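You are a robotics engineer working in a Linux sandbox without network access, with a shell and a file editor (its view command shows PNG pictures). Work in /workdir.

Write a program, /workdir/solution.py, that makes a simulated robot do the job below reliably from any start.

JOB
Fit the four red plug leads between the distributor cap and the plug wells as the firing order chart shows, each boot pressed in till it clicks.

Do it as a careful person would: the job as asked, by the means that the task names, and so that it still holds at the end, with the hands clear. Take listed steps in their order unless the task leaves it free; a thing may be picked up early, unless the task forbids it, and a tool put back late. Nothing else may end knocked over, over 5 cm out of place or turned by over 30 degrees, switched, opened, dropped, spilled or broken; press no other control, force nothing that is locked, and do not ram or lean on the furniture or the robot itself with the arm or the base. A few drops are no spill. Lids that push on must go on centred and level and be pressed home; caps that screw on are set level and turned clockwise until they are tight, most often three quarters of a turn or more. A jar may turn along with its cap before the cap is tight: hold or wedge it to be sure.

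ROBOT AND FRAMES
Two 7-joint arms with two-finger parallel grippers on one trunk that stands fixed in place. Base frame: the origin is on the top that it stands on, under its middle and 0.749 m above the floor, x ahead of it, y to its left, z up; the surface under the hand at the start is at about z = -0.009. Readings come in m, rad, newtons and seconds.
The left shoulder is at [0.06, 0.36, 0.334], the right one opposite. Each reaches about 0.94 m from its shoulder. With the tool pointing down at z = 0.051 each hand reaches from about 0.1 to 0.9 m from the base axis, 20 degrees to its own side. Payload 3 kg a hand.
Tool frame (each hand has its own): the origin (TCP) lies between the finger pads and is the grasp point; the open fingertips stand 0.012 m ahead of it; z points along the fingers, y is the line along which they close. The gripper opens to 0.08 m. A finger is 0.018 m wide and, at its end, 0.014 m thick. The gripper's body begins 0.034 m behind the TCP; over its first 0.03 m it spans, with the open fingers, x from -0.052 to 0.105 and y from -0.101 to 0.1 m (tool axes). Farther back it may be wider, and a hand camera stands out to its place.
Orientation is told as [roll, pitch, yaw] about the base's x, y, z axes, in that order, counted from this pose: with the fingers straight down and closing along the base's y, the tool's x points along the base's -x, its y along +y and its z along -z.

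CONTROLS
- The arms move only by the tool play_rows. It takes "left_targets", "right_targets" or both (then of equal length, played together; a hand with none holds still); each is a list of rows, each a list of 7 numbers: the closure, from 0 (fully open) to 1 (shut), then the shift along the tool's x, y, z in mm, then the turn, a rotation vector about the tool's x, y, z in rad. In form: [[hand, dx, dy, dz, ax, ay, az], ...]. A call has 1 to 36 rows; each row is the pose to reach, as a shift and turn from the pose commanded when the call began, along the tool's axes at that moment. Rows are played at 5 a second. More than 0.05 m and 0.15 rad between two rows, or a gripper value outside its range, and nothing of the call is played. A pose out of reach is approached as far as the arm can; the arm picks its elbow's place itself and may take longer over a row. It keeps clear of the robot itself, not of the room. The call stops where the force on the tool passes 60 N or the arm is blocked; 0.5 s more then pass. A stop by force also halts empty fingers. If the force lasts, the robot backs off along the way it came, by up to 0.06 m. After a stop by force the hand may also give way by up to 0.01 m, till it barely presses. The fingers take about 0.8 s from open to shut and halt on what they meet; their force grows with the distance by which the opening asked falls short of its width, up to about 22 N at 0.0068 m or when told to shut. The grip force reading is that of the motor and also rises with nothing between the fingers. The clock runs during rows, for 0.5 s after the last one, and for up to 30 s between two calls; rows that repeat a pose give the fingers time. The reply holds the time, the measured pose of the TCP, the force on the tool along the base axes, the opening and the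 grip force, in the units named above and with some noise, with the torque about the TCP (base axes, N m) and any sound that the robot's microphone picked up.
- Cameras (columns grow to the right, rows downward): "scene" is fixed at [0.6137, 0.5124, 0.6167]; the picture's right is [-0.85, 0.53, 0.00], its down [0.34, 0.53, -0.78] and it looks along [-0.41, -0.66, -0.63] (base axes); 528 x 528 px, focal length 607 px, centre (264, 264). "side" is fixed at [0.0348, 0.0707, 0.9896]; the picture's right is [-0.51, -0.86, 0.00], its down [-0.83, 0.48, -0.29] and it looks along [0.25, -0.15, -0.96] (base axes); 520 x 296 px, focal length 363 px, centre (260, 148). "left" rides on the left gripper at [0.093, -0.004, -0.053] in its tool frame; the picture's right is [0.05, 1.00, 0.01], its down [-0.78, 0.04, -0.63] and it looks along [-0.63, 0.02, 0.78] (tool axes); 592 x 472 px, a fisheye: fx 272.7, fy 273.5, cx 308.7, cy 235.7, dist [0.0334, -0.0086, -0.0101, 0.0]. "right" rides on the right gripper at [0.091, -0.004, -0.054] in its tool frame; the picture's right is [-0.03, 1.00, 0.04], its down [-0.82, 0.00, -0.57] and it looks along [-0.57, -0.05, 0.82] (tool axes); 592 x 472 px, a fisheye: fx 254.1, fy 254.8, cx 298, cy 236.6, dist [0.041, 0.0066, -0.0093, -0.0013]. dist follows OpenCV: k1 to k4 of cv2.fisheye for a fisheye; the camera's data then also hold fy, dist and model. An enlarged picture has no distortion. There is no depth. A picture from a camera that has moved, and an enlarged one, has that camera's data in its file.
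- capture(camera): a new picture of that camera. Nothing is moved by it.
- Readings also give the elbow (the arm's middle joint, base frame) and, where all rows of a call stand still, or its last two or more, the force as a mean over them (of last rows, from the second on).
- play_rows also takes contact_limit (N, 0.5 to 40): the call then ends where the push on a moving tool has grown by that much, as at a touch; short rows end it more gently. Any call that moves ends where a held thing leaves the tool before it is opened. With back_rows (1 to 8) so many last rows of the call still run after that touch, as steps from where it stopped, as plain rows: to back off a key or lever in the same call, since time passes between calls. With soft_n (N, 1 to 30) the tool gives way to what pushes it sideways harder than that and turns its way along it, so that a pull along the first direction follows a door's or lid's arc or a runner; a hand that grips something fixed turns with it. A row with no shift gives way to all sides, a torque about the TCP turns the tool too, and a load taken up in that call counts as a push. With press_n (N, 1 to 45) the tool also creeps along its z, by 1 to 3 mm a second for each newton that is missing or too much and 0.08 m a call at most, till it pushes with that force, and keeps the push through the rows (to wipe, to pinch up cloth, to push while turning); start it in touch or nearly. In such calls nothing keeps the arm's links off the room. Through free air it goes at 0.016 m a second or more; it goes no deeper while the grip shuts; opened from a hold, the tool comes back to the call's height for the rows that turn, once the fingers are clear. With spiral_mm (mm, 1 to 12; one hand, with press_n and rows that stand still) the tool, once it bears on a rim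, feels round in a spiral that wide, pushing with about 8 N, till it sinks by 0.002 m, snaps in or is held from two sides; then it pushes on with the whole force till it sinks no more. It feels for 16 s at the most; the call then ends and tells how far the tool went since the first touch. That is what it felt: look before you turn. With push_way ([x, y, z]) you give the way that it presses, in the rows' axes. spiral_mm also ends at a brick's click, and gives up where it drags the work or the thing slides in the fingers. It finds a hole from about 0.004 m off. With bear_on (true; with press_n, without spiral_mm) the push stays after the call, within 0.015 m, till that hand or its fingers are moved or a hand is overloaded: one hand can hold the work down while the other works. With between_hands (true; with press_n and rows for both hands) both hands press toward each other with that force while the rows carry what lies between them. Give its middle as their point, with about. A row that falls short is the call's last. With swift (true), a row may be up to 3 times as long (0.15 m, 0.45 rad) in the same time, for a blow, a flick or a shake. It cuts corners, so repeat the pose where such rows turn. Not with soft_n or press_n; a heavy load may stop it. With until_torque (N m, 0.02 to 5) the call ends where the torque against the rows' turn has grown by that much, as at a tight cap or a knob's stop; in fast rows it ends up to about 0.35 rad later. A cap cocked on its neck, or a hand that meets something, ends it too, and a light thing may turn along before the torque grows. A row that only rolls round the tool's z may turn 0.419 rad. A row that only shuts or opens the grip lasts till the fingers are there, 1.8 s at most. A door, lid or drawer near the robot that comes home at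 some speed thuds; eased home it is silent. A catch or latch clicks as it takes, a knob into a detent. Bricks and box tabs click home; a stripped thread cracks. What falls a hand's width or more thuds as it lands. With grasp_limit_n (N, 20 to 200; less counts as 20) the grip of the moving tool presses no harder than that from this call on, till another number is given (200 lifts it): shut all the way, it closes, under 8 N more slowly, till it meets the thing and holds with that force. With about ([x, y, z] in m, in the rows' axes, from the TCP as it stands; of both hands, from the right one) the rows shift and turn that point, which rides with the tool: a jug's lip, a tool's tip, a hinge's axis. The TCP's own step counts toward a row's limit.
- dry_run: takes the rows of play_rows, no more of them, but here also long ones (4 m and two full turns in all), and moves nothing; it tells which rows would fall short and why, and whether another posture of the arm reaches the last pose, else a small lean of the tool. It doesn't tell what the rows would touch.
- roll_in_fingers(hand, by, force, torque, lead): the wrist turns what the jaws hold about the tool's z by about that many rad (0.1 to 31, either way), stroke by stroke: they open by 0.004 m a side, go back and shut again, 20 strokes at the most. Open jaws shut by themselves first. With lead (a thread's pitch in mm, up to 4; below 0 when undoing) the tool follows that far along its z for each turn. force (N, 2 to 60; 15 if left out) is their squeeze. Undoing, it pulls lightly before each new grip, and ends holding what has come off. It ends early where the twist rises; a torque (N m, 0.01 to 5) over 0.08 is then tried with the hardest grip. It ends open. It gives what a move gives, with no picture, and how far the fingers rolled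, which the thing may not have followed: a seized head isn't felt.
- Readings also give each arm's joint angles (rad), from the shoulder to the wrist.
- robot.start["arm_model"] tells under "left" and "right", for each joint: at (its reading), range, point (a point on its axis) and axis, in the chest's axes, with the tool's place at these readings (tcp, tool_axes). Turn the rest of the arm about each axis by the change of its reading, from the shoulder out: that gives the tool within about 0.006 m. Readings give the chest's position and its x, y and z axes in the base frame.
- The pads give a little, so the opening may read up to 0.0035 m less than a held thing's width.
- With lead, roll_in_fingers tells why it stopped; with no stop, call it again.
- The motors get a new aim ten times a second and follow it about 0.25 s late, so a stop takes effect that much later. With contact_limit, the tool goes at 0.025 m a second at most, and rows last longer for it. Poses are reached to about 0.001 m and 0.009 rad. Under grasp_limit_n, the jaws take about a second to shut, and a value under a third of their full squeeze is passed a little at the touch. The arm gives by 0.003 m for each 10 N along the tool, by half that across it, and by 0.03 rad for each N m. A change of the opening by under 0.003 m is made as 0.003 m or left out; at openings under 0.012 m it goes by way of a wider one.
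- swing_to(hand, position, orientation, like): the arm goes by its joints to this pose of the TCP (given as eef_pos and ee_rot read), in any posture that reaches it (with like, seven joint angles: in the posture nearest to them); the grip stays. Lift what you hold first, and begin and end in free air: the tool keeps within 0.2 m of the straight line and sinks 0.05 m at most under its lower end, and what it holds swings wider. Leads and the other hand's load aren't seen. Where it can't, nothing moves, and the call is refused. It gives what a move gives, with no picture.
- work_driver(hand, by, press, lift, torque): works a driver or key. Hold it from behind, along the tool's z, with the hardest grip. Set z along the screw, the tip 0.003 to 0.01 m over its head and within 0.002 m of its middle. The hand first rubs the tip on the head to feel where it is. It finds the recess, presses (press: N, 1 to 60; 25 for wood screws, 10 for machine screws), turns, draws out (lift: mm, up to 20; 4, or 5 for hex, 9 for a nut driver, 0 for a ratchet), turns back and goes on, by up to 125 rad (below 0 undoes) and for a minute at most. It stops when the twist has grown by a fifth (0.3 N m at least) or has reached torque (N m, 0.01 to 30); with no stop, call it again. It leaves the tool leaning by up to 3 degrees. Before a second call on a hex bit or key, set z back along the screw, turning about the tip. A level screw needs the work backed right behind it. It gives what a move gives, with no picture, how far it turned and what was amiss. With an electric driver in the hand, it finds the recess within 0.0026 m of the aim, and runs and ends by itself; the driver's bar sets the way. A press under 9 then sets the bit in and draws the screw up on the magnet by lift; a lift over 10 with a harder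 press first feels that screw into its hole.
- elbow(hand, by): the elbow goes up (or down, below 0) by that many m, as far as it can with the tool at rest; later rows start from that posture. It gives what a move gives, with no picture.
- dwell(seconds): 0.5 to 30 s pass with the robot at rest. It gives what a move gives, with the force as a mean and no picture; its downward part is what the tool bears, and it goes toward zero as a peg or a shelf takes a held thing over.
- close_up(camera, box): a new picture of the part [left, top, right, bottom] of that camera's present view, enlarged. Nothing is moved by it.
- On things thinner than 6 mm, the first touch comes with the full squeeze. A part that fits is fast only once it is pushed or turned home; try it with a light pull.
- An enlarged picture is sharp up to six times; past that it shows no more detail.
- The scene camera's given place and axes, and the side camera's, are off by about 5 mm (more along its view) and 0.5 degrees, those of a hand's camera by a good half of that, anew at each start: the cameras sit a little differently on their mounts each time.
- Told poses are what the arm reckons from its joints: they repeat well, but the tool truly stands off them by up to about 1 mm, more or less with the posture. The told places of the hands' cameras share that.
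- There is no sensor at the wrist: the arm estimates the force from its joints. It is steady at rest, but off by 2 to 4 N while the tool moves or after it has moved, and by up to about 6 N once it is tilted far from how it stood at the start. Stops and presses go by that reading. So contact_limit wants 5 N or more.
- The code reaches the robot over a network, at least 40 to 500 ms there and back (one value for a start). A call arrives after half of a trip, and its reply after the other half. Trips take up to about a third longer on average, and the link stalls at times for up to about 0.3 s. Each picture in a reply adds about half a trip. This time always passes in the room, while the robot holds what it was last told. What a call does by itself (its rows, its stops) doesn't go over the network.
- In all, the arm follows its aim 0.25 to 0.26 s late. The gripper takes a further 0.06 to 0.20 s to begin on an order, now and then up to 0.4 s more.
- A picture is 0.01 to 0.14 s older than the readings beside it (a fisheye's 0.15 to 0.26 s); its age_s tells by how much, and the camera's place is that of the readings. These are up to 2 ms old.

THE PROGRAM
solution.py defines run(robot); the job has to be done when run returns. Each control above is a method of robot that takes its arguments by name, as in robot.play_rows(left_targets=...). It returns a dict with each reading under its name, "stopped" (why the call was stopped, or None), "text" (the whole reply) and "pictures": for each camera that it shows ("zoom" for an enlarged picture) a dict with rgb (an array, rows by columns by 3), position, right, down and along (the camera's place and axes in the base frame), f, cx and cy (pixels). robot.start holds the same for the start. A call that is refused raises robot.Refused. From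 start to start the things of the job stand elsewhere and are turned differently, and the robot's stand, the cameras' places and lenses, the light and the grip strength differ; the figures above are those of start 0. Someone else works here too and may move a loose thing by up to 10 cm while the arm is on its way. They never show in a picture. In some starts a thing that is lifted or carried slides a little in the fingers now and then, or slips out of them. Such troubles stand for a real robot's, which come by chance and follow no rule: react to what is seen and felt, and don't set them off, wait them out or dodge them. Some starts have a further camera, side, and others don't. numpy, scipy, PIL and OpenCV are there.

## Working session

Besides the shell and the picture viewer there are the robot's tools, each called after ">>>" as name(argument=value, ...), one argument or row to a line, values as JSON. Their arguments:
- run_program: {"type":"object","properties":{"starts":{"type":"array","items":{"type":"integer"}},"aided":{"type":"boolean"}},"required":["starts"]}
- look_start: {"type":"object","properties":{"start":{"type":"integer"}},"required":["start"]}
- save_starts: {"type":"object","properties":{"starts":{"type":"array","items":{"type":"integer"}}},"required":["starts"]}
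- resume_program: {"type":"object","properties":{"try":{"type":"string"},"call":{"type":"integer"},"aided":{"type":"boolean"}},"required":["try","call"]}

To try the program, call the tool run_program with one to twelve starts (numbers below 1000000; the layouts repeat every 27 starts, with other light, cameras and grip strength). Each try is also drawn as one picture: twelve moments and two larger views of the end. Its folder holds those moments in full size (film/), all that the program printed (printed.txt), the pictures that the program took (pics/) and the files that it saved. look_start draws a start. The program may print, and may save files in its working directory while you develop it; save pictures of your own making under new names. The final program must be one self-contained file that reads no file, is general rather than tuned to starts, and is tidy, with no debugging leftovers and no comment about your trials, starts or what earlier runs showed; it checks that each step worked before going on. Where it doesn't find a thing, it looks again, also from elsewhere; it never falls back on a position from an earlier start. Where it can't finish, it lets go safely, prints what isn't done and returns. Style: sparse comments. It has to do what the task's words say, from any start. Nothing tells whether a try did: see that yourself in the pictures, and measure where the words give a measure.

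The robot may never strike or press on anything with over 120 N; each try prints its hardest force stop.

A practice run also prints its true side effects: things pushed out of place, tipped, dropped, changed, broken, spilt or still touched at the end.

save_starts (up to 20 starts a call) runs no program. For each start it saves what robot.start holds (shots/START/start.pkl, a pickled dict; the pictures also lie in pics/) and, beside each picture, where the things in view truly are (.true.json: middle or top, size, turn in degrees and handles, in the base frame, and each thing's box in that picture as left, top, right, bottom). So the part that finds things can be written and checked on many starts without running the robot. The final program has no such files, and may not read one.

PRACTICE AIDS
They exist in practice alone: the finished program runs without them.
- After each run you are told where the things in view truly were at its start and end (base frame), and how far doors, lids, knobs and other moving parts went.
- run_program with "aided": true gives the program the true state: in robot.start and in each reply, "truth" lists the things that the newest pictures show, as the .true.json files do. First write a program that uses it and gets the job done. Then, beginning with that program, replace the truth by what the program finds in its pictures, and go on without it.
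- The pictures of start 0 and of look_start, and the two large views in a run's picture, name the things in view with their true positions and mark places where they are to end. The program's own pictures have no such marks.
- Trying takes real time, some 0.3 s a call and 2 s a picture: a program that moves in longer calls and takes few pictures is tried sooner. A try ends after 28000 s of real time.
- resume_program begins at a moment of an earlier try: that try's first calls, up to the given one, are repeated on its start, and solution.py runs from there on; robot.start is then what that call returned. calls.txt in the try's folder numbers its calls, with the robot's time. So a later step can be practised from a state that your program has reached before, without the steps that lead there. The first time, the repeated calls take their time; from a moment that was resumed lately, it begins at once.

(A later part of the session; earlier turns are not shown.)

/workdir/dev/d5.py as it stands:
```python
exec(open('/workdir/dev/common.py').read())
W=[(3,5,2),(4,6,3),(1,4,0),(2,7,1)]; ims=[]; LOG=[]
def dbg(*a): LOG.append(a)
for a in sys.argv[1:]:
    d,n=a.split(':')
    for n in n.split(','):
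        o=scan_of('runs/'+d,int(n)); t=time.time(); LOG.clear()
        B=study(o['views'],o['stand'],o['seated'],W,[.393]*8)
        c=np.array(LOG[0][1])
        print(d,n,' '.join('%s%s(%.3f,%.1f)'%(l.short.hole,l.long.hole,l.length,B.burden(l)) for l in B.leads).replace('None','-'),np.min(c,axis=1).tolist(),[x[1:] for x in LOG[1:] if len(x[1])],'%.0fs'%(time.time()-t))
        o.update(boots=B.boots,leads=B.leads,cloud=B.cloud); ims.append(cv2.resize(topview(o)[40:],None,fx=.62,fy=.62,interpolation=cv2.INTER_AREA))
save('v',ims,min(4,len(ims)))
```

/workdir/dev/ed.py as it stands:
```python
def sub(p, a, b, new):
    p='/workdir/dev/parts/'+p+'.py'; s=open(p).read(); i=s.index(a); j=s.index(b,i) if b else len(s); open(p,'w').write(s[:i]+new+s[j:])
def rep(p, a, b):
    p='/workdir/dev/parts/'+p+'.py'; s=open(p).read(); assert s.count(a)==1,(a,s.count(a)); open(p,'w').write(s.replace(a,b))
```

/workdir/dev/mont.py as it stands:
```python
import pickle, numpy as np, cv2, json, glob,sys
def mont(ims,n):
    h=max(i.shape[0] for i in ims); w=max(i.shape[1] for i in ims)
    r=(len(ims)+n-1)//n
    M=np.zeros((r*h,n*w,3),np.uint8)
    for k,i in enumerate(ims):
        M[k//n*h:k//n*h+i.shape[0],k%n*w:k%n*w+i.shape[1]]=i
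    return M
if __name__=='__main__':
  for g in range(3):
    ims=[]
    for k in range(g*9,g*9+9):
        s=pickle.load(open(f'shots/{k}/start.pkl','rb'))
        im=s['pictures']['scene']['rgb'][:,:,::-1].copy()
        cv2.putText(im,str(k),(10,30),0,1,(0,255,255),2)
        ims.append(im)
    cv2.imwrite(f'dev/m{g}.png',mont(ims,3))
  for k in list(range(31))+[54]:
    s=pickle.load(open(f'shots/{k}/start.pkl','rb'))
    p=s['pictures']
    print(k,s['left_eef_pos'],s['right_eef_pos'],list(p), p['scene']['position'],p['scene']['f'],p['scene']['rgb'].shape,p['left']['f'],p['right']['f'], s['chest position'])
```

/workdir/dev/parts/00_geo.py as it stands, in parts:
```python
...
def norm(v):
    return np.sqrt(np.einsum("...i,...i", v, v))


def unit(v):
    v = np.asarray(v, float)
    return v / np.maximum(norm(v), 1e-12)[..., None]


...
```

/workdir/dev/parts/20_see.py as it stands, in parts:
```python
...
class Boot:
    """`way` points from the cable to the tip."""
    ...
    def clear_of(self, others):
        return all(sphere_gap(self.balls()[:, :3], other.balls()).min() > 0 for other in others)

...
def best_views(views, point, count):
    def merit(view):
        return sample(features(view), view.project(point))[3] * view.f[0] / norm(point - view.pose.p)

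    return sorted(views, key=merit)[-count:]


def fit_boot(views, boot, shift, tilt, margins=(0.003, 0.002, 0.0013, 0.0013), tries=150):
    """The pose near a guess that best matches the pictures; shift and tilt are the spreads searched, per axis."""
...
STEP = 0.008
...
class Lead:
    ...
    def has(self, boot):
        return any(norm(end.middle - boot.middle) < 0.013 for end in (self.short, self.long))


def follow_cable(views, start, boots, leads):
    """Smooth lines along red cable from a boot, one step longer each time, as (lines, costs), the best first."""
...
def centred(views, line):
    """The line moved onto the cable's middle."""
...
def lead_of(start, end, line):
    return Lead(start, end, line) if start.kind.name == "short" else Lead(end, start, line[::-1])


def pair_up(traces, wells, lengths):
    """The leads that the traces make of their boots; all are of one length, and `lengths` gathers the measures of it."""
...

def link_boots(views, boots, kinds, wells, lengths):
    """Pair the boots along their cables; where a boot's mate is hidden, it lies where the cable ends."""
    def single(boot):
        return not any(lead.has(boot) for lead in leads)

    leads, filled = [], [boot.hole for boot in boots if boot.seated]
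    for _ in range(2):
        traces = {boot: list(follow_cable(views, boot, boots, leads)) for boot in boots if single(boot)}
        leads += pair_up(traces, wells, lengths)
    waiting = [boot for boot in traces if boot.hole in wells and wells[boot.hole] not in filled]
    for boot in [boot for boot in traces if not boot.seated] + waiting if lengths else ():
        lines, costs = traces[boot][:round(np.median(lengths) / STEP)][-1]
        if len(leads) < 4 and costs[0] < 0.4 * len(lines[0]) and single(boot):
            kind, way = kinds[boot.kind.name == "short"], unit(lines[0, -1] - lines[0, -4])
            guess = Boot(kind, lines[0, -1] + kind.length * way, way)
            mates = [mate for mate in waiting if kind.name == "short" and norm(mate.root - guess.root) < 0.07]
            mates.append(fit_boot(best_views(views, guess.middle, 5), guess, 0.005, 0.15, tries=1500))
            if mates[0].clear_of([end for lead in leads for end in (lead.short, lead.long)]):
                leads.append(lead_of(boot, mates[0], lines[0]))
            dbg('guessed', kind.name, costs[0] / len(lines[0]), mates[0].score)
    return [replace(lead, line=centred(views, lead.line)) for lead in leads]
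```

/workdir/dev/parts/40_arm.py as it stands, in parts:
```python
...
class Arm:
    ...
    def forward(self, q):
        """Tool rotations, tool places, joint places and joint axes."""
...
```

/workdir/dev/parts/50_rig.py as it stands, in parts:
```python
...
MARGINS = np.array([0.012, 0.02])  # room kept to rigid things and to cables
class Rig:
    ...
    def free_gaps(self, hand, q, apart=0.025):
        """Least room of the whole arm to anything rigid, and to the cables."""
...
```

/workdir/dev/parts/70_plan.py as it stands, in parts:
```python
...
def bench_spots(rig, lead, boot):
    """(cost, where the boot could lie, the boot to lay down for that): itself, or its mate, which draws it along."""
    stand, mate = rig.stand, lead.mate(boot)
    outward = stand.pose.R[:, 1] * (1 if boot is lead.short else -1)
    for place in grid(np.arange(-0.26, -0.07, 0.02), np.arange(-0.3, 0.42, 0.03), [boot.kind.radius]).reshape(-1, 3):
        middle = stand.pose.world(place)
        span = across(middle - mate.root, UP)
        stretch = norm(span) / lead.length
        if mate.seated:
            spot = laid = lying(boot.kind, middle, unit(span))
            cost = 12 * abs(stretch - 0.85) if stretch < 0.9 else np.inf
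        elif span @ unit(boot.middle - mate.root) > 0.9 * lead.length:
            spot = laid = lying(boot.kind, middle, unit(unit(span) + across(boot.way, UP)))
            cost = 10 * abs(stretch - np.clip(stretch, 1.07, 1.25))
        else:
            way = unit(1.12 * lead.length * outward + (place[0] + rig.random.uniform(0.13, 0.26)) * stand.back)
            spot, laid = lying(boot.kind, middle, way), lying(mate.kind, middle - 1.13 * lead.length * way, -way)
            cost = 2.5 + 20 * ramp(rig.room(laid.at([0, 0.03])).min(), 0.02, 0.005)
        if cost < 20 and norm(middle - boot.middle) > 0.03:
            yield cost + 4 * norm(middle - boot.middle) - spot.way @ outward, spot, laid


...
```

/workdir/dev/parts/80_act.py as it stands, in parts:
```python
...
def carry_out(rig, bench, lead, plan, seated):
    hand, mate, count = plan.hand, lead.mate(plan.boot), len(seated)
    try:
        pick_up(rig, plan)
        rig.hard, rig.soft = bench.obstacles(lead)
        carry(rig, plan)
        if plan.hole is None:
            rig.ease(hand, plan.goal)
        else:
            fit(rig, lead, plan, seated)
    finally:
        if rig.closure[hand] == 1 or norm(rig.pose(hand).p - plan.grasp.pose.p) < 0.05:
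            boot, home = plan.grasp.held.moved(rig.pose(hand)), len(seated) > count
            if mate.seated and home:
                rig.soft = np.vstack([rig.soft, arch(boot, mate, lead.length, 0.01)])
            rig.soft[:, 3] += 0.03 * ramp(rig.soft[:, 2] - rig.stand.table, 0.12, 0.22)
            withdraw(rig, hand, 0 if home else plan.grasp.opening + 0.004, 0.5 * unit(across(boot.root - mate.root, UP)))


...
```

View /workdir/dev/v.png

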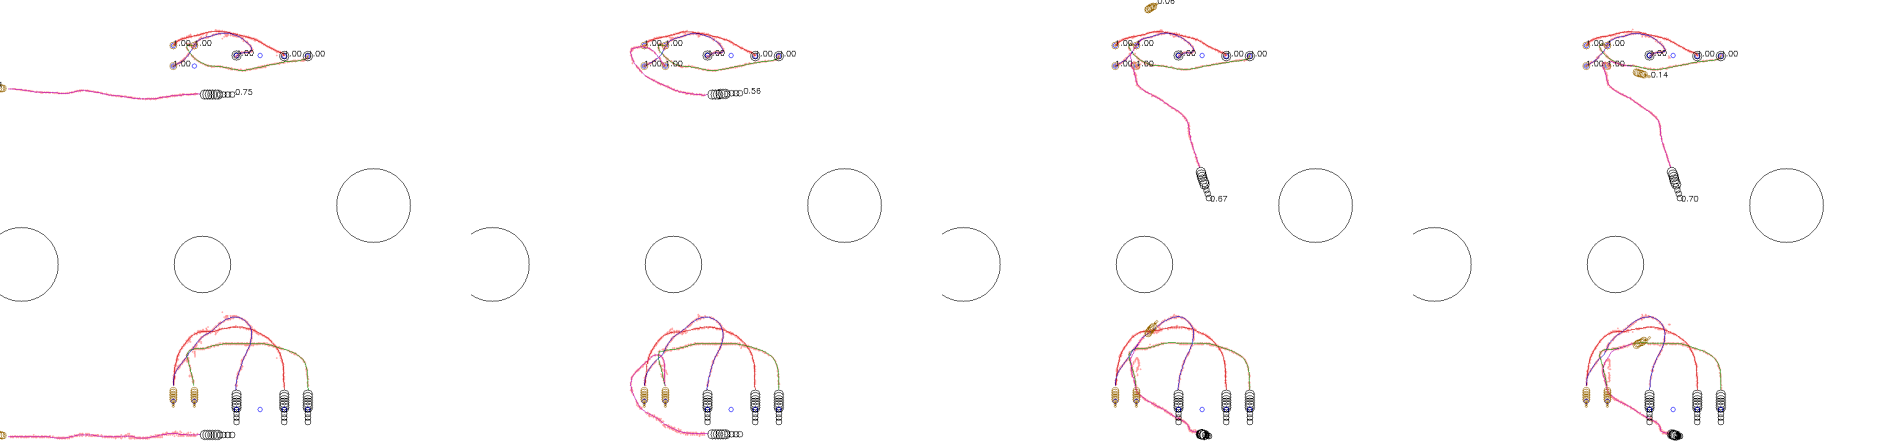

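```bash
cd /workdir && cat dev/parts/50_rig.py; cat dev/common.py
```

```text
# ---------------------------------------------------------------- moving and looking

MARGINS = np.array([0.012, 0.02])  # room kept to rigid things and to cables


class Rig:
    """The robot, with what is known of the room around it."""

    def __init__(self, robot):
        self.robot, self.reading = robot, robot.start
        chest = Pose(np.array(robot.start["chest axes"], float).T, np.array(robot.start["chest position"]))
        self.arms = {h: Arm(robot.start["arm_model"][h], chest) for h in HANDS}
        self.closure = {h: 0.0 for h in HANDS}
        self.white = {h: np.ones(3, np.float32) for h in HANDS}
        self.trim = {h: Pose(np.eye(3), np.zeros(3)) for h in HANDS}
        self.lens = {h: View(robot.capture(camera=h)["pictures"][h], h) for h in HANDS}
        self.told_mount = {h: self.pose(h).inverse().then(self.lens[h].pose) for h in HANDS}
        self.shell = {h: hand_spheres(self.told_mount[h].p) for h in HANDS}
        self.proven = {h: [self.joints(h)] for h in HANDS}
        self.random = np.random.default_rng(0)
        self.stand = None
        self.hard = self.soft = np.zeros((0, 4))
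        self.sounds, self.failed, self.jams = "", [], 0

    def pose(self, hand):
        R = Rotation.from_euler("xyz", self.reading[hand + "_ee_rot"]).as_matrix() @ TOOL_DOWN
        return Pose(R, np.array(self.reading[hand + "_eef_pos"], float))

    def joints(self, hand):
        return np.array(self.reading[hand + "_joint angles"], float)

    def width(self, hand):
        return self.reading[hand + "_width"]

    def wrench(self, hand):
        return np.array([self.reading[hand + "_ft_force"], self.reading[hand + "_torque"]], float)

    def mount(self, hand):
        return self.told_mount[hand].then(self.trim[hand])

    def take(self, reply):
        self.reading = reply
        self.sounds += "".join(line for line in reply["text"].splitlines() if line.startswith("heard"))
        if "out of reach" in reply["text"]:
            raise Trouble("a pose was out of reach")
        return reply["stopped"]

    def rows(self, hand, poses):
        now = self.pose(hand)
        return [[self.closure[hand], *(1000 * now.local(p.p)).tolist(), *turn_of(now.R.T @ p.R).tolist()]
                for p in poses]

    def play(self, hand, poses, **options):
        for k in range(0, len(poses), 36):
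            stopped = self.take(self.robot.play_rows(**{hand + "_targets": self.rows(hand, poses[k:k + 36])}, **options))
            if stopped:
                return stopped
        return None

    def slide(self, hand, *goals, step=0.02, **options):
        poses = [pose for a, b in zip((self.pose(hand),) + goals, goals) for pose in a.line_to(b, step, 0.1)]
        return self.play(hand, poses + poses[-1:], **options)

    def can_slide(self, hand, *goals):
        q = [self.joints(hand)]
        for a, b in zip((self.pose(hand),) + goals, goals):
            for pose in a.line_to(b, 0.02, 0.1):
                q.append(self.arms[hand].solve(pose.R, pose.p, q[-1])[0][0])
        gaps = self.arm_gap(hand, np.array(q))
        return (norm(np.diff(q, axis=0)).max() < 0.6 and gaps.min() > min(-0.01, gaps[0] - 0.002)
                and "fall short" not in self.robot.dry_run(**{hand + "_targets": self.rows(hand, goals)})["text"])

    def ease(self, hand, goal):
        """Slide to a pose at which the hand may touch, the last stretch slowly."""
        now = self.pose(hand)
        near = goal.shifted(0.007 * unit(now.p - goal.p))
        self.play(hand, now.line_to(near, 0.005, 0.1) + near.line_to(goal, 0.0012, 0.1) + [goal], contact_limit=8)

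    def grip(self, hand, opening):
        self.closure[hand] = float(np.clip(1 - opening / 0.08, 0, 1))
        self.play(hand, [self.pose(hand)] * 2)
        return self.width(hand)

    def balls(self, hand):
        shape = np.vstack([finger_spheres(self.width(hand)), self.shell[hand]])
        centres, radii = self.arms[hand].body(self.joints(hand), shape)
        centres[0, :len(shape)] = self.pose(hand).world(shape[:, :3])
        return np.column_stack([centres[0], radii])

    def view(self, hand, data):
        view = View(data, hand)
        view.rgb /= self.white[hand]
        view.pose = view.pose.then(self.trim[hand])
        view.robot = np.vstack([self.balls(h) for h in HANDS])
        return view

    def look(self, hand):
        return self.view(hand, self.robot.capture(camera=hand)["pictures"][hand])

    def zoom(self, hand, point, radius):
        """An enlarged picture of what lies within that radius of a point."""
        lens = self.lens[hand]
        lens.pose = self.pose(hand).then(self.mount(hand))
        half = np.clip(lens.f[0] * np.arctan(radius / norm(point - lens.pose.p)) / 1.1, 45, 145)
        middle = np.clip(lens.project(point), half, np.array(lens.rgb.shape[1::-1]) - half)
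        box = np.round([*(middle - half), *(middle + half)]).astype(int).tolist()
        return self.view(hand, self.robot.close_up(camera=hand, box=box)["pictures"]["zoom"])

    @contextmanager
    def minding(self, balls):
        """For a while, keep clear of these spheres too."""
        first = len(self.soft)
        self.soft = np.vstack([self.soft, balls])
        try:
            yield
        finally:
            self.soft = np.delete(self.soft, first + np.arange(len(balls)), axis=0)

    def room(self, points):
        """Distance to whatever does not give way, the bench top aside."""
        shoulders = [arm.points[0] for arm in self.arms.values()]
        return np.min([robot_distance(points, shoulders), stand_distance(points, self.stand),
                       backdrop_distance(points, self.stand), sphere_gap(points, self.hard)], axis=0)

    def arm_gap(self, hand, q, floor=0.0):
        """Least room between the arm, fingers aside, and anything rigid but the other arm."""
        centres, radii = self.arms[hand].body(q, self.shell[hand])
        large = radii > 0.03
        gap = np.minimum(self.room(centres) - 0.005 * large,
                         centres[..., 2] - self.stand.table - np.where(large, 0.03, floor)) - radii
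        own = norm(centres[:, ~large, None] - centres[:, None, -7:]) - radii[-7:] - radii[~large, None]
        return np.minimum(gap.min(axis=1), own.min(axis=(1, 2)) - 0.01)

    def free_gaps(self, hand, q, apart=0.025):
        """Least room of the whole arm to anything rigid, and to the cables."""
        fingers = finger_spheres(self.width(hand))
        centres, radii = self.arms[hand].body(q, np.vstack([fingers, self.shell[hand]]))
        tips = centres[:, :len(fingers)]
        own = np.minimum(self.room(tips) - fingers[:, 3], tips[..., 2] - self.stand.table - 0.035)
        other = sphere_gap(centres, self.balls(other_hand(hand)), 0.3) - radii - apart
        return np.column_stack([np.min([self.arm_gap(hand, q, 0.03), own.min(axis=1), other.min(axis=1)], axis=0),
                                (sphere_gap(centres, self.soft) - radii).min(axis=1)])

    def postures(self, hand, goal, count=75):
        """Different postures that reach a pose without touching anything rigid, the easiest first."""
        arm, now = self.arms[hand], self.joints(hand)
        proven = self.random.choice(self.proven[hand][-60:], count // 2)
        seeds = np.vstack([now, now + self.random.normal(0, 0.5, (count // 3, 7)), self.random.normal(proven, 0.15),
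                           self.random.uniform(arm.low, arm.high, (count, 7)) * [0.6, 1, 0.6, 1, 0.9, 1, 1]])
        q, reached = arm.solve(goal.R, goal.p, seeds)
        q = q[reached]
        q = q[self.arm_gap(hand, q) > 0]
        q = q[np.argsort(arm.strain(q) + 0.1 * norm(q - now))]
        q = q[[k for k in range(len(q)) if norm(q[:k] - q[k]).min(initial=9) > 0.25]]
        self.proven[hand] += list(q)
        return q

    def passable(self, hand, start, ends):
        """Which swings from one posture to others keep clear, and the room at both their ends."""
        ends = np.atleast_2d(ends)
        q = np.linspace(start + 0 * ends, ends, int(np.abs(ends - start).max() / 0.04) + 3).reshape(-1, 7)
        gaps = self.free_gaps(hand, q).reshape(-1, len(ends), 2)
        places = self.arms[hand].forward(q)[1].reshape(-1, len(ends), 3)
        near_ends = np.min([gaps[k] - 0.003 + 0.12 * norm(places - places[k])[..., None] for k in (0, -1)], axis=0)
        return np.all(gaps >= np.minimum(MARGINS, near_ends), axis=(0, 2)), gaps[0], gaps[-1]

    def way_out(self, hand, q):
        """Postures that lead from q, step by step, up into the free air above the work."""
        arm, chain, count = self.arms[hand], [q], 40
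        for _ in range(14):
            pose = arm.pose(chain[-1])
            if pose.p[2] > self.stand.table + 0.32:
                break
            size, noise = self.random.uniform(0.2, 1, (count, 1)), self.random.normal(size=(count, 13))
            ends = arm.solve(turn(0.15 * size * noise[:, :3]) @ pose.R, pose.p + size * (0.05 * UP + 0.035 * noise[:, 3:6]),
                             chain[-1] + 0.08 * size * noise[:, 6:], 3)[0]
            clear, before, after = self.passable(hand, chain[-1], ends)
            clear &= np.all(after >= np.minimum(MARGINS, before), axis=1)
            merit = arm.forward(ends)[1][:, 2] + np.minimum(after, 0.04) @ [1.5, 2.5] - 0.02 * arm.strain(ends)
            if clear.any():
                chain.append(ends[clear][merit[clear].argmax()])
        return chain

    def bridge(self, hand, start, goal):
        """Up to two postures by which the arm gets from start to goal; None if there are none."""
        arm = self.arms[hand]
        if self.passable(hand, start, goal)[0]:
            return []
        for spread in (0.3, 0.5, 0.8):
            nodes = start + self.random.uniform(0, 1, (80, 1)) * (goal - start) + self.random.normal(0, spread, (80, 7))
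            nodes = np.clip(nodes, arm.low + 0.15, arm.high - 0.15)
            nodes = nodes[np.all(self.free_gaps(hand, nodes) > MARGINS + 0.01, axis=1)]
            nodes = nodes[np.argsort(norm(nodes - start) + norm(nodes - goal))][:12]
            first, last = ([k for k, node in enumerate(nodes) if self.passable(hand, end, node)[0]] for end in (start, goal))
            for i, j in sorted(itertools.product(first, last), key=lambda ij: (ij[0] != ij[1], sum(ij)))[:12]:
                if i == j or self.passable(hand, nodes[i], nodes[j])[0]:
                    return [nodes[i], nodes[j]][i == j:]
        return None

    def straightened(self, hand, chain):
        """The chain without its first posture and without those that can be skipped."""
        route, at = [], 0
        while at < len(chain) - 1:
            skips = (k for k in range(len(chain) - 1, at + 1, -1) if self.passable(hand, chain[at], chain[k])[0])
            at = next(skips, at + 1)
            route.append(chain[at])
        return route

    def route(self, hand, goals):
        """Postures that lead through free air to one of the goals; None if there are none."""
        for goal in goals[:4]:
            if self.passable(hand, self.joints(hand), goal)[0]:
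                return [goal]
        for goal in itertools.islice(itertools.cycle(goals), 4):
            up, down = self.way_out(hand, self.joints(hand)), self.way_out(hand, goal)[::-1]
            between = self.bridge(hand, up[-1], down[0])
            if between is not None:
                return self.straightened(hand, up + between + down)
        return None

    def hops(self, hand, start, end):
        """Postures that cut a swing into short pieces wherever it comes near a cable."""
        q = np.linspace(start, end, int(np.abs(end - start).max() / 0.015) + 2)
        centres = self.arms[hand].body(q, self.shell[hand][:26])[0][:, :26]
        way = np.cumsum(norm(np.diff(centres, axis=0)).max(axis=1) * (self.free_gaps(hand, q[1:])[:, 1] < 0.035))
        return [*q[1:-2][np.diff(np.ceil(way[:-1] / 0.03)) > 0], end]

    def follow(self, hand, route):
        """Swing along a route; where the arm is caught, it goes back and shuns that spot."""
        trail = [self.joints(hand)]
        try:
            for end in route:
                for q in self.hops(hand, trail[-1], end):
                    self.swing(hand, q)
                    if norm(self.wrench(hand)[0]) > 12:
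                        raise Trouble("something pulled at the %s hand" % hand)
                trail.append(end)
        except Trouble:
            self.soft = np.vstack([self.soft, spheres(self.pose(hand).p, 0.02)])
            for q in trail[::-1]:
                self.swing(hand, q)
            raise

    def travel(self, hand, goals):
        """Go to one of the postures; tells whether there was a way."""
        route = self.route(hand, goals)
        self.follow(hand, route or [])
        return route is not None

    def rise(self, hand):
        self.follow(hand, self.straightened(hand, self.way_out(hand, self.joints(hand))))

    def swing(self, hand, q, depth=2):
        arm, start = self.arms[hand], self.joints(hand)
        track = arm.forward(np.linspace(start, q, 12))[1]
        bulge = norm(track - np.linspace(track[0], track[-1], 12)).max()
        if depth == 0 or (bulge < 0.15 and track[:, 2].min() > min(track[0, 2], track[-1, 2]) - 0.04):
            goal = arm.pose(q)
            angles = Rotation.from_matrix(goal.R @ TOOL_DOWN).as_euler("xyz")
            try:
                return self.insist(self.take(self.robot.swing_to(hand=hand, position=goal.p.tolist(),
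                                                                 orientation=angles.tolist(), like=q.tolist())))
            except self.robot.Refused:
                if depth == 0:
                    return self.insist(self.slide(hand, *map(arm.pose, np.linspace(start, q, 5)[1:])))
        self.swing(hand, (start + q) / 2, depth - 1)
        return self.swing(hand, q, depth - 1)

    @staticmethod
    def insist(stopped):
        if stopped:
            raise Trouble("a move was %s" % stopped.split(";")[0])

    def back_off(self, hand, distance, toward):
        """Move straight into freer air, roughly in that direction."""
        arm, pose = self.arms[hand], self.pose(hand)
        ways = unit(unit(toward) + self.random.normal(0, 0.5, (40, 3)) * np.linspace(0, 1, 40)[:, None])
        q, merit = np.tile(self.joints(hand), (40, 1)), 0.03 * ways @ unit(toward)
        least = min(self.free_gaps(hand, q[0])[0, 0] - 0.002, 0.002)
        for share in np.linspace(0, 1, 7)[1:]:
            q, reached = arm.solve(pose.R, pose.p + share * distance * ways, q)
            gaps = np.minimum(self.free_gaps(hand, q), 0.02)
            merit += np.where(reached & (gaps[:, 0] > least), gaps @ [0.2, 0.1], -np.inf)
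        if merit.max() > -np.inf:
            self.slide(hand, pose.shifted(distance * ways[merit.argmax()]), step=0.008, contact_limit=25)

    def park(self, hand):
        place = np.array([0.33, 0.58 if hand == "left" else -0.58, 0.44])
        if norm(self.pose(hand).p - place) > 0.03 and not self.travel(hand, self.postures(hand, Pose(TOOL_DOWN, place))):
            raise Trouble("no free way for the %s arm" % hand)

    def peer(self, hand, eye, target, right=(0, 1, 0), dip=0.3):
        """Bring the camera to `eye`, or near it, with the target just clear of the fingers."""
        for stray in np.linspace(0, 1, 16):
            place = eye + stray * self.random.normal([0, 0, 0.03], [0.06, 0.08, 0.03])
            axes = frame(target - place, right) @ turn([0, 0, stray * self.random.normal(0, 0.6)]) @ turn([-dip, 0, 0])
            q = self.postures(hand, Pose(axes, place).then(self.mount(hand).inverse()))
            if self.travel(hand, q[self.free_gaps(hand, q).min(axis=1) > 0.02]):
                return True
        return False

    def watch(self, hand, target, blind, cable):
        """Bring the camera to where it has a free view of the target, across the direction `blind`."""
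        arm, mount, count = self.arms[hand], self.mount(hand), 6000
        ways = unit(self.random.normal([0, 0, 0.7], [1, 1, 0.3], (count, 3)))
        distances = self.random.uniform(0.17, 0.42, count)
        R = frame(-ways, self.random.normal(size=(count, 3))) @ turn(self.random.uniform([-0.5, -0.6, 0], [0, 0.6, 0], (count, 3)))
        R = R @ mount.R.T
        p = target + distances[:, None] * ways - R @ mount.p
        costs = 4 * distances + 4 * (1 - np.abs(ways @ np.cross(blind, UP))) ** 2 + ways[:, 2] ** 2
        some = np.flatnonzero((R[:, 2, 2] < -0.55) & (np.abs(ways @ blind) < 0.8) & (ways[:, 2] < 0.8))
        steps = np.arange(0.016, 0.17, 0.008)
        sight = target + steps[:, None] * ways[some, None]
        costs[some] += 1.5 * ramp(sphere_gap(sight, self.soft).min(axis=1), 0.015, 0)
        free = np.minimum(self.room(sight), sphere_gap(sight, self.balls(other_hand(hand)))) > np.minimum(0.3 * steps, 0.015)
        some = some[free.all(axis=1)]
        q, reached = arm.solve(R[some], p[some], np.tile(self.joints(hand), (len(some), 1)))
        costs = costs[some] + arm.strain(q) + 0.1 * norm(q - self.joints(hand))
        with self.minding(cable):
            usable = reached & (self.free_gaps(hand, q, 0.06).min(axis=1) > 0.02)
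            return self.travel(hand, q[usable][np.argsort(costs[usable])])
import glob,pickle,sys,os,time
sys.path.insert(0,'/workdir/dev')
from mont import mont
for f in sorted(glob.glob('/workdir/dev/parts/*.py')): exec(compile(open(f).read(),f,'exec'))
np.set_printoptions(precision=4,suppress=True,linewidth=170)
def save(name,ims,n):
    out=[]
    for i in ims:
        i=np.clip(i,0,255).astype(np.uint8)
        out.append(np.dstack([i]*3) if i.ndim==2 else i[:,:,::-1])
    cv2.imwrite('/workdir/dev/'+name+'.png',mont(out,n))
import zlib
def dbg(*a): print(*a)
def load(d):
    calls=[];start=None
    for f in sorted(glob.glob(d+'/rec*.bin')):
        s,c=pickle.loads(zlib.decompress(open(f,'rb').read())); start=start or s; calls+=c
    return start,calls
def _obj(o):
    if isinstance(o,list): return [_obj(v) for v in o]
    if isinstance(o,dict):
        d={k:_obj(v) for k,v in o.items()}
        if '_cls' in d:
            x=object.__new__(globals()[d.pop('_cls')])
            if 'rgb' in d: d.update(rgb=d['rgb'].astype(np.float32),maps=None,ridges=None,soft={})
            vars(x).update(d); return x
        return d
    return o
def kept(f): return _obj(pickle.loads(zlib.decompress(open(f,'rb').read())))
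def keep(*a): pass
def overlay(v,b,size=220,R=.055):
    c=b.at(b.kind.length/2); A=frame(c-v.pose.p,v.pose.R[:,0]); g=np.linspace(-R,R,size)
    im=v.colours(c+grid(g,g)[...,::-1]@A[:,:2].T); im=np.ascontiguousarray(255*(np.clip(im,0,255)/255)**.6)
    p,ch=outline(b.kind,b.tip[None],b.way[None],v.pose.p,0)
    q=(p[0,0]-v.pose.p)@A; q=q[:,:2]/q[:,2:]*norm(c-v.pose.p)
    for (x,y),k in zip((q/R+1)/2*(size-1),ch): cv2.circle(im,(int(round(x)),int(round(y))),1,[(0,255,0),(0,0,255),(255,255,255)][k],-1)
    return im
class FakeRobot:
    def __init__(s,d):
        s.start,s.calls=load(d); s.k=0
    def capture(s,camera): return s.calls[camera=='right'][2]
def fake_rig(d,S):
    rig=Rig(FakeRobot(d)); rig.stand=S; rig.reading=dict(rig.reading)
    for h,y in(('left',.58),('right',-.58)):
        q,ok=rig.arms[h].solve(TOOL_DOWN,np.array([.33,y,.44]),np.array([-.3,-.7,-.28,2.45,-.18,1.4,-.5]))
        rig.reading.update({h+'_joint angles':q[0],h+'_eef_pos':[.33,y,.44],h+'_ee_rot':[0,0,0]})
    return rig
def describe(p,S):
    g=p.grasp; y=g.pose.R[:,1]; h=S.pose.R.T@heading_of(p.goal)
    return '%s c%.1f g%.1f sl%d ro%d sk%d az%d'%(p.hand[0],p.cost,g.cost,round(np.degrees(np.arccos(g.held.way[2]))),round(np.degrees(np.arcsin(y[2]))),round(np.degrees(np.arcsin(y@p.boot.way))),round(np.degrees(np.arctan2(h[1],h[0]))))
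def call(d,k):
    return pickle.loads(zlib.decompress(open(d+'/rec%02d.bin'%((k-1)//40),'rb').read()))[1][(k-1)%40]
def light_load(d):
    out=[];start=None
    for f in sorted(glob.glob(d+'/rec*.bin')):
        s,c=pickle.loads(zlib.decompress(open(f,'rb').read())); start=start or s
        for n,k,o in c:
            if isinstance(o,dict) and len(out)>2: o={a:b for a,b in o.items() if a!='pictures'}
            out.append((n,k,o))
    return start,out
load=light_load
def topview(o,extra=(),W=760,H=480):
    """stand-local plot: right=-y, up=+x; and a side plot"""
    S=o['stand']; im=np.full((H+280,W,3),255,np.uint8); k=800
    def P(p): l=S.pose.local(np.asarray(p)); return [(int(W/2-k*l[1]),int(130-k*l[0])),(int(W/2-k*l[1]),int(H+270-k*l[2]))]
    def dot(p,r,c,t=-1):
        for q in P(p): cv2.circle(im,q,max(1,int(r*k)),c,t)
    for b in extra: dot(b[:3],b[3],(170,170,170),1)
    for h in S.holes: dot(h,.006,(0,0,255),1)
    for p,r in (([0,0,0],.058),([.06,.36,0],.075),([.06,-.36,0],.075)): cv2.circle(im,P(p)[0],int(r*k),(0,0,0),1)
    for p in o['cloud']: dot(p,.001,(255,150,150))
    for l,c in zip(o['leads'],[(200,0,0),(0,150,0),(0,0,200),(180,0,180)]):
        for j in (0,1): cv2.polylines(im,[np.array([P(p)[j] for p in l.line])],False,c,1)
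    for b in o['boots']:
        for x in b.balls(): dot(x[:3],x[3],(0,0,0) if b.kind.name=='long' else (150,100,0),1)
        cv2.putText(im,'%.2f'%b.score,P(b.tip)[0],0,.4,(0,0,0),1)
    return im
def bench_of(o): return Bench(o['cloud'],o['boots'],o['leads'],bystanders(o['views'],o['stand']),o['stand'].table)
def scan_of(d,n):
    o=kept(d+'/scan%02d.bin'%n)
    def same(b): return min(o['boots'],key=lambda x:norm(x.tip-b.tip))
    for l in o['leads']: l.short,l.long=same(l.short),same(l.long)
    o['seated']=[same(b) for b in o['seated']]
    return o
```

```bash
cd /workdir && python3 - <<'E'
exec(open('dev/ed.py').read())
sub('20_see','def link_boots',None,'''def likely_lead(views, boot, line, kind, waiting, reach):
    """The lead along a trace that met no boot: it ends at a waiting one that it passes within reach, or at a hidden one."""
    for mate in waiting:
        gaps = norm(line - mate.root)
        if mate.kind.name == kind.name and gaps[len(line) // 2:].min() < reach:
            return lead_of(boot, mate, np.vstack([line[:max(gaps.argmin(), len(line) // 2)], mate.root]))
    way = unit(line[-1] - line[-4])
    guess = Boot(kind, line[-1] + kind.length * way, way)
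    return lead_of(boot, fit_boot(best_views(views, guess.middle, 5), guess, 0.005, 0.15, tries=1500), line)


def link_boots(views, boots, kinds, wells, lengths):
    """Pair the boots along their cables."""
    def single(boot):
        return not any(lead.has(boot) for lead in leads)

    leads, filled = [], [boot.hole for boot in boots if boot.seated]
    for _ in range(2):
        traces = {boot: list(follow_cable(views, boot, boots, leads)) for boot in boots if single(boot)}
        leads += pair_up(traces, wells, lengths)
    waiting = [boot for boot in traces if boot.hole in wells and wells[boot.hole] not in filled]
    for boot in [boot for boot in traces if not boot.seated] + waiting if lengths else ():
        lines, costs = traces[boot][:round(np.median(lengths) / STEP)][-1]
        if len(leads) < 4 and costs[0] < 0.4 * len(lines[0]) and single(boot):
            lead = likely_lead(views, boot, lines[0], kinds[boot.kind.name == "short"], filter(single, waiting),
                               0.07 if len(leads) < 3 else 0.15)
            if lead.mate(boot).clear_of([end for other in leads for end in (other.short, other.long)]):
                leads.append(lead)
            dbg('guessed', lead.mate(boot).kind.name, costs[0] / len(lines[0]), lead.mate(boot).score)
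    return [replace(lead, line=centred(views, lead.line)) for lead in leads]
''')
E
python3 dev/d5.py 026_start81:10,11,12,13; cat dev/c14.py; python3 dev/c14.py 026_start81:10 2>&1 | tail -5
```

```text
026_start81 10 52(0.394,0.0) 63(0.391,0.0) 40(0.393,0.0) 7-(0.288,0.0) [0.1, 0.11, 0.1, 0.55] [([[0.55]],), ('short', np.float64(0.12469001843575525), 1.0)] 9s
026_start81 11 52(0.394,0.0) 63(0.392,0.0) 40(0.392,0.0) 7-(0.285,0.0) [0.09, 0.13, 0.08, 0.55] [([[0.55]],), ('short', np.float64(0.12357396642930167), 1.0)] 10s
026_start81 12 52(0.393,0.0) 63(0.390,0.0) 40(0.391,0.0) 7-(0.288,0.0) [0.06, 0.09, 0.08, 0.55] [([[0.55]],), ('short', np.float64(0.12999294134498982), 1.0)] 10s
026_start81 13 52(0.392,0.0) 63(0.392,0.0) 40(0.391,0.0) 7-(0.289,0.0) [0.08, 0.11, 0.09, 0.55] [([[0.55]],), ('short', np.float64(0.11781431019389974), 1.0)] 9s
exec(open('/workdir/dev/common.py').read())
np.set_printoptions(precision=3)
ims=[]
for a in sys.argv[1:]:
    d,n=a.split(':'); d='runs/'+d; o=scan_of(d,int(n)); rig=fake_rig(d,o['stand']); W=[(3,5,2),(4,6,3),(1,4,0),(2,7,1)]; B=study(o["views"],o["stand"],o["seated"],W,[.393]*8); o.update(boots=B.boots,leads=B.leads); rig.hard,rig.soft=B.obstacles()
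    W=[(3,5,2),(4,6,3),(1,4,0),(2,7,1)]; t=time.time(); print('=====',a)
    ex=B.things
    try:
        lead,plan=choose(rig,B,next_steps(B,W,o['seated']),0); print(plan.hole,describe(plan,rig.stand),rig.stand.pose.local(plan.grasp.pose.p),rig.stand.pose.local(plan.goal.p))
        sh=np.vstack([finger_spheres(plan.grasp.opening),rig.shell[plan.hand]]); ex=np.vstack([ex,np.column_stack([plan.grasp.pose.world(sh[:,:3]),sh[:,3]])])
    except Trouble as e: print(e)
    print('%.1fs'%(time.time()-t)); ims.append(cv2.resize(topview(o,ex),None,fx=.8,fy=.8,interpolation=cv2.INTER_AREA))
save('v',ims,2)
===== 026_start81:10
  plan left long [ 0.104 -0.151 -0.002] grasps 45 seats [5, 5, 5, 5, 5, 5, 5, 5, 5, 5, 7, 7]
  plan right long [ 0.104 -0.151 -0.002] grasps 45 seats [5, 5, 5, 5, 5, 5, 5, 5, 5, 5, 7, 7]
1 l c3.0 g0.0 sl50 ro0 sk0 az-6 [-0.244 -0.049  0.015] [-0.003 -0.049  0.082]
3.4s
```

```bash
cd /workdir && python3 dev/sum.py $(ls runs | grep -E '^02[3-6]') > /tmp/all.txt; grep -c . /tmp/all.txt; grep -A1 -E '[4567]-.*\| h- l' /tmp/all.txt | grep -v '^--' | cut -c1-150 | head -70
```

```text
319
10) l 52 63 40 7- | h- l (-18,-15,4) l c7.4 g1.2 sl70 ro30 sk0 az-141 #597
11) l 52 63 40 7- | h1 l (-26,-9,3) r c7.9 g0.9 sl64 ro-13 sk0 az6 #642 P27!
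9) l 52 63 40 7- | h- l (-14,-11,5) r c6.7 g0.9 sl52 ro0 sk0 az-120 #555
10) l 52 63 40 7- | h1 l (-17,-19,3) l c6.0 g0.7 sl50 ro9 sk-15 az-17 #605 P39!
7) l 52 63 40 7- | h- l (-15,-18,3) l c9.0 g0.9 sl70 ro28 sk0 az-133 #470
8) l 52 63 40 7- | h1 l (-20,-17,3) l c5.4 g1.4 sl64 ro-24 sk0 az-12 #517 P21!
4) lllss 52 6- -- --* | h- l (-6,-19,4) l c7.2 g2.3 sl70 ro16 sk0 az-149 #267
5) lllss 52 6- --* --* | h3 l (-24,-6,3) r c5.4 g1.4 sl50 ro-20 sk15 az70 #309 P21!
6) lls 52 63 4- --* | h- l (-13,-12,4) l c5.2 g0.5 sl70 ro22 sk0 az-121 #374
7) lls 52 63 4- --* | h0 l (-19,-14,2) l c2.7 g0.5 sl50 ro14 sk0 az-12 #417 P33!
10) l 52 63 40 7- | h- l (-11,-18,4) l c5.6 g1.1 sl70 ro29 sk0 az-123 #585
11) l 52 63 40 7- | h1 l (-20,-17,2) l c4.3 g1.6 sl50 ro0 sk-28 az-6 #633 H1(.06,0mm,1°) H2(.14,1mm,-2°) P27!
8) l 52 63 40 7- | h- l (-13,-19,3) l c7.6 g0.9 sl70 ro0 sk0 az-118 #526
9) l 52 63 40 7- | h1 l (-17,-21,2) r c8.9 g0.6 sl57 ro27 sk0 az-6 #568 P21!
7) l 52 63 40 7- | h- l (-11,-19,4) l c8.8 g0.8 sl52 ro0 sk0 az-117 #443
8) l 52 63 40 7- | h1 l (-17,-20,2) l c4.7 g1.1 sl50 ro5 sk-15 az-12 #488 P21!
6) lls 52 63 4- -- | h- l (-11,-15,3) l c7.8 g0.5 sl52 ro0 sk0 az-139 #406
7) lls 52 63 4- --* | h0 l (-26,-6,3) l c5.7 g0.4 sl57 ro0 sk0 az-22 #450 P21!
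9) l 52 63 40 7- | h- l (-18,-14,4) l c8.6 g3.9 sl78 ro29 sk-3 az-144 #564
10) l 52 63 40 7- | h1 l (-23,-8,1) l c4.6 g1.5 sl50 ro2 sk-28 az-12 #611 H1(.07,5mm,-1°) H2(.53,5mm,-1°) P21!
9) l 52 63 40 7- | h- l (-19,-14,4) l c7.1 g2.6 sl80 ro28 sk-2 az-144 #574
10) l 52 63 40 7- | h- l (-26,-12,3) l c9.3 g4.9 sl64 ro12 sk34 az-144 #623
11) l 52 63 40* 7- | h- l (8,38,3) r c7.4 g3.4 sl86 ro16 sk6 az114 #667
12) l 52 63 40 7- | h1 l (-17,37,2) l c5.2 g0.8 sl57 ro-26 sk0 az-12 #706 ref ref P50!
1) llllsss 5- -- --* --* | h- l (-14,-8,1) l c7.5 g3.2 sl123 ro0 sk16 az37 #111
2) llllsss --* --* --* 5- | h2 l (-20,-5,2) r c4.2 g1.2 sl50 ro-10 sk-15 az6 #157 ref ref ref ref ref ref T:a pose was out of reach
6) lls 52 63 4- -- | h- l (-5,-13,4) l c11.3 g3.7 sl70 ro12 sk0 az-126 #384
7) lls 52 63 4- --* | h0 l (-22,-14,2) l c3.4 g0.4 sl57 ro0 sk0 az12 #429 P45!
3) lllss 52 6- --* --* | h- l (-14,-18,3) l c8.3 g4.3 sl78 ro0 sk1 az-148 #235
4) lllss 52 6- --* --* | h3 l (-20,-14,1) l c5.3 g2.5 sl50 ro9 sk-15 az-12 #275 H1(.14,-1mm,0°) H2(.59,-1mm,-5°) P45!
9) l 52* 63 40* 7- | h- l (-7,-2,1) l c9.4 g4.4 sl92 ro18 sk64 az36 #575
10) ls 52 63 40 -- T:the next lead was not made out
```

```bash
cd /workdir && awk '/^PLAN 10/,/^SCAN 11/' runs/026_start135/dbg.txt | cut -c1-210 | head -50; ls runs/026_start135 | head -30
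```

```text
PLAN 10 hNone long [-0.262 -0.12   0.032] [-0.69 -0.44 -0.58] l c9.3 g4.9 sl64 ro12 sk34 az-144 #623
#624 swing_to right 1188.2 [0.3301, -0.5804, 0.4398] F [1.4, 0.5, 0.4] w 0.06 q [-0.35 -0.7  -0.26  2.41 -0.16  1.41 -0.52] dq 0.01
#625 play_rows left 1189.7 [0.526, 0.0854, 0.3723] F [-0.5, -1.8, 0.9] w 0.029 q [0.27 0.34 0.13 1.51 0.34 1.88 0.39] 
#626 swing_to left 1193.2 [0.4719, -0.0639, 0.3988] F [0.1, -0.4, 1.2] w 0.029 q [-0.23  0.42  1.2   1.61 -0.23  1.5  -0.53] dq 0.04
#627 swing_to left 1195.5 [0.2048, -0.1166, 0.2885] F [0.8, 0.2, 2.0] w 0.029 q [-0.72  0.48  2.02  2.49 -0.92  0.69 -1.42] dq 0.01
#628 swing_to left 1197.7 [0.1875, -0.1668, 0.1735] F [0.3, 1.7, 3.7] w 0.029 q [ 0.08  0.49  1.25  2.37 -1.52  0.63 -0.97] dq 0.03
#629 swing_to left 1198.8 [0.1827, -0.1716, 0.1484] F [-1.1, 0.8, 3.1] w 0.029 q [ 0.21  0.52  1.12  2.35 -1.65  0.63 -0.88] dq 0.03
#630 swing_to left 1199.9 [0.1782, -0.1758, 0.122] F [-1.3, 1.4, 2.0] w 0.029 q [ 0.33  0.56  1.02  2.33 -1.78  0.66 -0.8 ] dq 0.01
#631 play_rows left 1201.6 [0.1745, -0.1816, 0.0847] F [0.6, 0.2, 2.1] w 0.029 q [ 0.42  0.67  0.94  2.28 -1.89  0.71 -0.73] 
#632 play_rows left 1204.3 [0.1731, -0.1866, 0.064] F [-0.5, 1.9, 3.1] w 0.029 q [ 0.46  0.73  0.9   2.25 -1.94  0.74 -0.7 ] 
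#633 play_rows left 1205.8 [0.1732, -0.1866, 0.0641] F [-0.1, 2.1, 3.6] w 0.006 q [ 0.46  0.73  0.9   2.25 -1.94  0.74 -0.7 ] 
WIDTH -0.001 0.007
#634 play_rows left 1209.1 [0.1778, -0.1751, 0.1224] F [-1.0, 2.5, -0.3] w 0.006 q [ 0.35  0.54  1.    2.33 -1.78  0.65 -0.79] 
#635 swing_to left 1210.3 [0.1808, -0.1722, 0.1364] F [-2.3, 1.4, 0.8] w 0.006 q [ 0.24  0.55  1.08  2.33 -1.54  0.58 -0.91] dq 0.03
#636 swing_to left 1211.5 [0.1836, -0.1691, 0.1412] F [0.4, 0.5, 2.5] w 0.006 q [ 0.12  0.63  1.17  2.33 -1.36  0.6  -1.01] dq 0.03
#637 swing_to left 1212.6 [0.1863, -0.1662, 0.1377] F [0.2, 0.4, 1.4] w 0.006 q [ 0.04  0.75  1.22  2.31 -1.22  0.63 -1.08] dq 0.03
#638 swing_to left 1213.7 [0.1887, -0.163, 0.1253] F [-1.2, 0.0, 1.1] w 0.006 q [ 0.    0.87  1.23  2.29 -1.12  0.65 -1.1 ] dq 0.03
#639 swing_to left 1214.8 [0.192, -0.1597, 0.1036] F [-0.3, 0.9, 1.4] w 0.006 q [-0.02  0.98  1.19  2.26 -1.03  0.64 -1.12] dq 0.04
#640 swing_to left 1215.9 [0.1937, -0.1568, 0.074] F [-0.2, -1.3, -0.6] w 0.006 q [-0.03  1.1   1.14  2.23 -0.96  0.63 -1.14] dq 0.04
#641 play_rows left 1219.8 [0.1948, -0.1564, 0.0235] F [1.3, 0.5, 4.5] w 0.006 q [ 0.04  1.17  1.02  2.18 -1.04  0.57 -1.13] 
#642 play_rows left 1221.3 [0.1947, -0.1564, 0.0236] F [1.0, 0.9, 3.7] w 0.033 q [ 0.04  1.17  1.03  2.17 -1.03  0.58 -1.14] 
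#643 play_rows left 1223.7 [0.2027, -0.1505, 0.0572] F [-1.6, 1.3, -1.6] w 0.033 q [-0.03  1.12  1.1   2.22 -0.97  0.63 -1.16] 
#644 play_rows left 1225.0 [0.2027, -0.1505, 0.057] F [-0.9, 2.2, -0.5] w 0.06 q [-0.03  1.13  1.1   2.22 -0.97  0.62 -1.16] 
#645 play_rows left 1228.4 [0.2, -0.1511, 0.1174] F [0.2, 0.1, 0.4] w 0.06 q [-0.12  1.06  1.25  2.26 -0.88  0.7  -1.17] 
#646 swing_to left 1230.4 [0.1462, -0.1132, 0.336] F [1.4, -1.1, -1.4] w 0.06 q [-0.47  1.22  1.75  2.41 -0.34  0.88 -1.23] dq 0.00
#647 swing_to left 1232.9 [0.202, 0.0214, 0.1363] F [0.6, -4.4, -0.4] w 0.06 q [-0.04  0.26  1.1   2.47 -0.01  1.08 -0.4 ] dq 0.01
#648 swing_to left 1233.9 [0.2156, 0.0294, 0.1423] F [0.8, -3.6, 0.1] w 0.06 q [-0.04  0.21  1.09  2.47 -0.01  1.1  -0.32] dq 0.02
#649 swing_to left 1235.0 [0.2316, 0.0385, 0.153] F [0.2, -4.0, -0.7] w 0.06 q [ 0.    0.11  1.02  2.48  0.03  1.11 -0.25] dq 0.01
#650 swing_to left 1237.3 [0.2631, 0.0772, 0.4137] F [-0.8, -1.0, 1.0] w 0.06 q [ 0.43 -0.81  0.39  2.54  0.35  1.3   0.57] dq 0.01 heard: thud
#651 close_up left [154, 8, 444, 298]
#652 capture left 
#653 swing_to left 1239.7 [0.3746, 0.076, 0.3971] F [-1.3, -0.1, 1.3] w 0.06 q [ 0.37 -0.33  0.22  2.22  0.3   1.43  0.46] dq 0.01
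#654 close_up left [154, 8, 444, 298]
#655 capture left 
#656 swing_to left 1242.4 [0.506, 0.0669, 0.3756] F [1.1, -2.1, -0.9] w 0.06 q [0.3  0.29 0.16 1.57 0.3  1.83 0.43] dq 0.04
#657 close_up left [154, 9, 444, 299]
#658 capture left 
#659 swing_to right 1245.0 [0.2923, -0.2571, 0.4089] F [1.4, 0.9, -0.2] w 0.06 q [ 0.14 -0.93  0.19  2.61  0.14  1.58  0.22] dq 0.00
#660 close_up right [169, 0, 459, 290]
#661 capture right 
#662 swing_to right 1247.8 [0.4238, -0.2517, 0.3752] F [1.1, 0.6, -0.5] w 0.06 q [ 0.12 -0.22  0.12  2.15  0.08  1.7   0.2 ] dq 0.01
#663 close_up right [169, 1, 459, 291]
#664 capture right 
#665 swing_to right 1250.4 [0.5365, -0.2597, 0.3602] F [1.1, -0.3, -0.4] w 0.06 q [0.09 0.33 0.09 1.55 0.08 2.05 0.17] dq 0.02
#666 close_up right [168, 0, 458, 290]
#667 capture right 
CHECK [0.72, 0.74, 0.61, 0.77, 0.73, 0.77, 0.76]
links [[0.08, 0.55, 0.55, 0.55], [0.55, 0.07, 0.55, 0.55], [0.55, 0.55, 0.09, 0.55], [0.55, 0.55, 0.55, 0.03]]
links []
SCAN 11 6 l0.69 [(5, 2, 0.394, 0), (6, 3, 0.392, 0), (4, 0, 0.393, 2), (7, None, 0.391, 0)]
calls.txt
dbg.txt
film
film.png
held063.bin
held073.bin
held194.bin
held204.bin
held250.bin
held267.bin
held322.bin
held337.bin
held398.bin
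held408.bin
held457.bin
held474.bin
held523.bin
held535.bin
held717.bin
held736.bin
pics
pre059.bin
pre190.bin
pre246.bin
pre318.bin
pre394.bin
pre453.bin
pre519.bin
pre713.bin
printed.txt
```

```bash
cd /workdir && python3 - <<'E'
exec(open('dev/ed.py').read())
rep('50_rig','''        for spread in (0.3, 0.5, 0.8):
            nodes = start + self.random.uniform(0, 1, (80, 1)) * (goal - start) + self.random.normal(0, spread, (80, 7))
            nodes = np.clip(nodes, arm.low + 0.15, arm.high - 0.15)
            nodes = nodes[np.all(self.free_gaps(hand, nodes) > MARGINS + 0.01, axis=1)]
''','''        for height, spread in itertools.product((0.28, 0), (0.3, 0.5, 0.8)):
            nodes = start + self.random.uniform(0, 1, (120, 1)) * (goal - start) + self.random.normal(0, spread, (120, 7))
            nodes = np.clip(nodes, arm.low + 0.15, arm.high - 0.15)
            high = arm.forward(nodes)[1][:, 2] > self.stand.table + height
            nodes = nodes[high & np.all(self.free_gaps(hand, nodes) > MARGINS + 0.01, axis=1)]
''')
rep('50_rig','"""Up to two postures by which the arm gets from start to goal; None if there are none."""','"""Up to two postures, high ones if possible, by which the arm gets from start to goal; None if there are none."""')
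rep('80_act','if mate.seated and home:','if mate.seated:')
E
grep -h "heard: thud" runs/02[3-6]*/dbg.txt | wc -l; for d in runs/02[3-6]*; do awk -v d=$d '/^PLAN/{p=$2" "$3} /^WIDTH/{w=1} /heard:.*thud/{print d, p, $1,$2,$3,$5,$6,$7,$12,$13}' $d/dbg.txt; done | head -40
```

```text
7
runs/024_start65 0 h5 #89 swing_to left [0.2503, 0.1642, 0.4083] w 0.0598
runs/024_start65 7 hNone #494 swing_to left [0.1466, -0.1387, 0.4325] w 0.0602
runs/025_start73 2 h6 #201 swing_to left [0.337, -0.0143, 0.3762] w 0.0598
runs/026_start135 10 hNone #650 swing_to left [0.2631, 0.0772, 0.4137] w 0.06
runs/026_start20 1 hNone #139 swing_to left [0.2725, 0.0787, 0.4006] w 0.0601
runs/026_start20 4 h6 #310 swing_to right [0.3215, 0.0432, 0.2529] w 0.0245
runs/026_start81 3 hNone #258 swing_to left [0.2611, 0.0821, 0.42] w 0.0245
```

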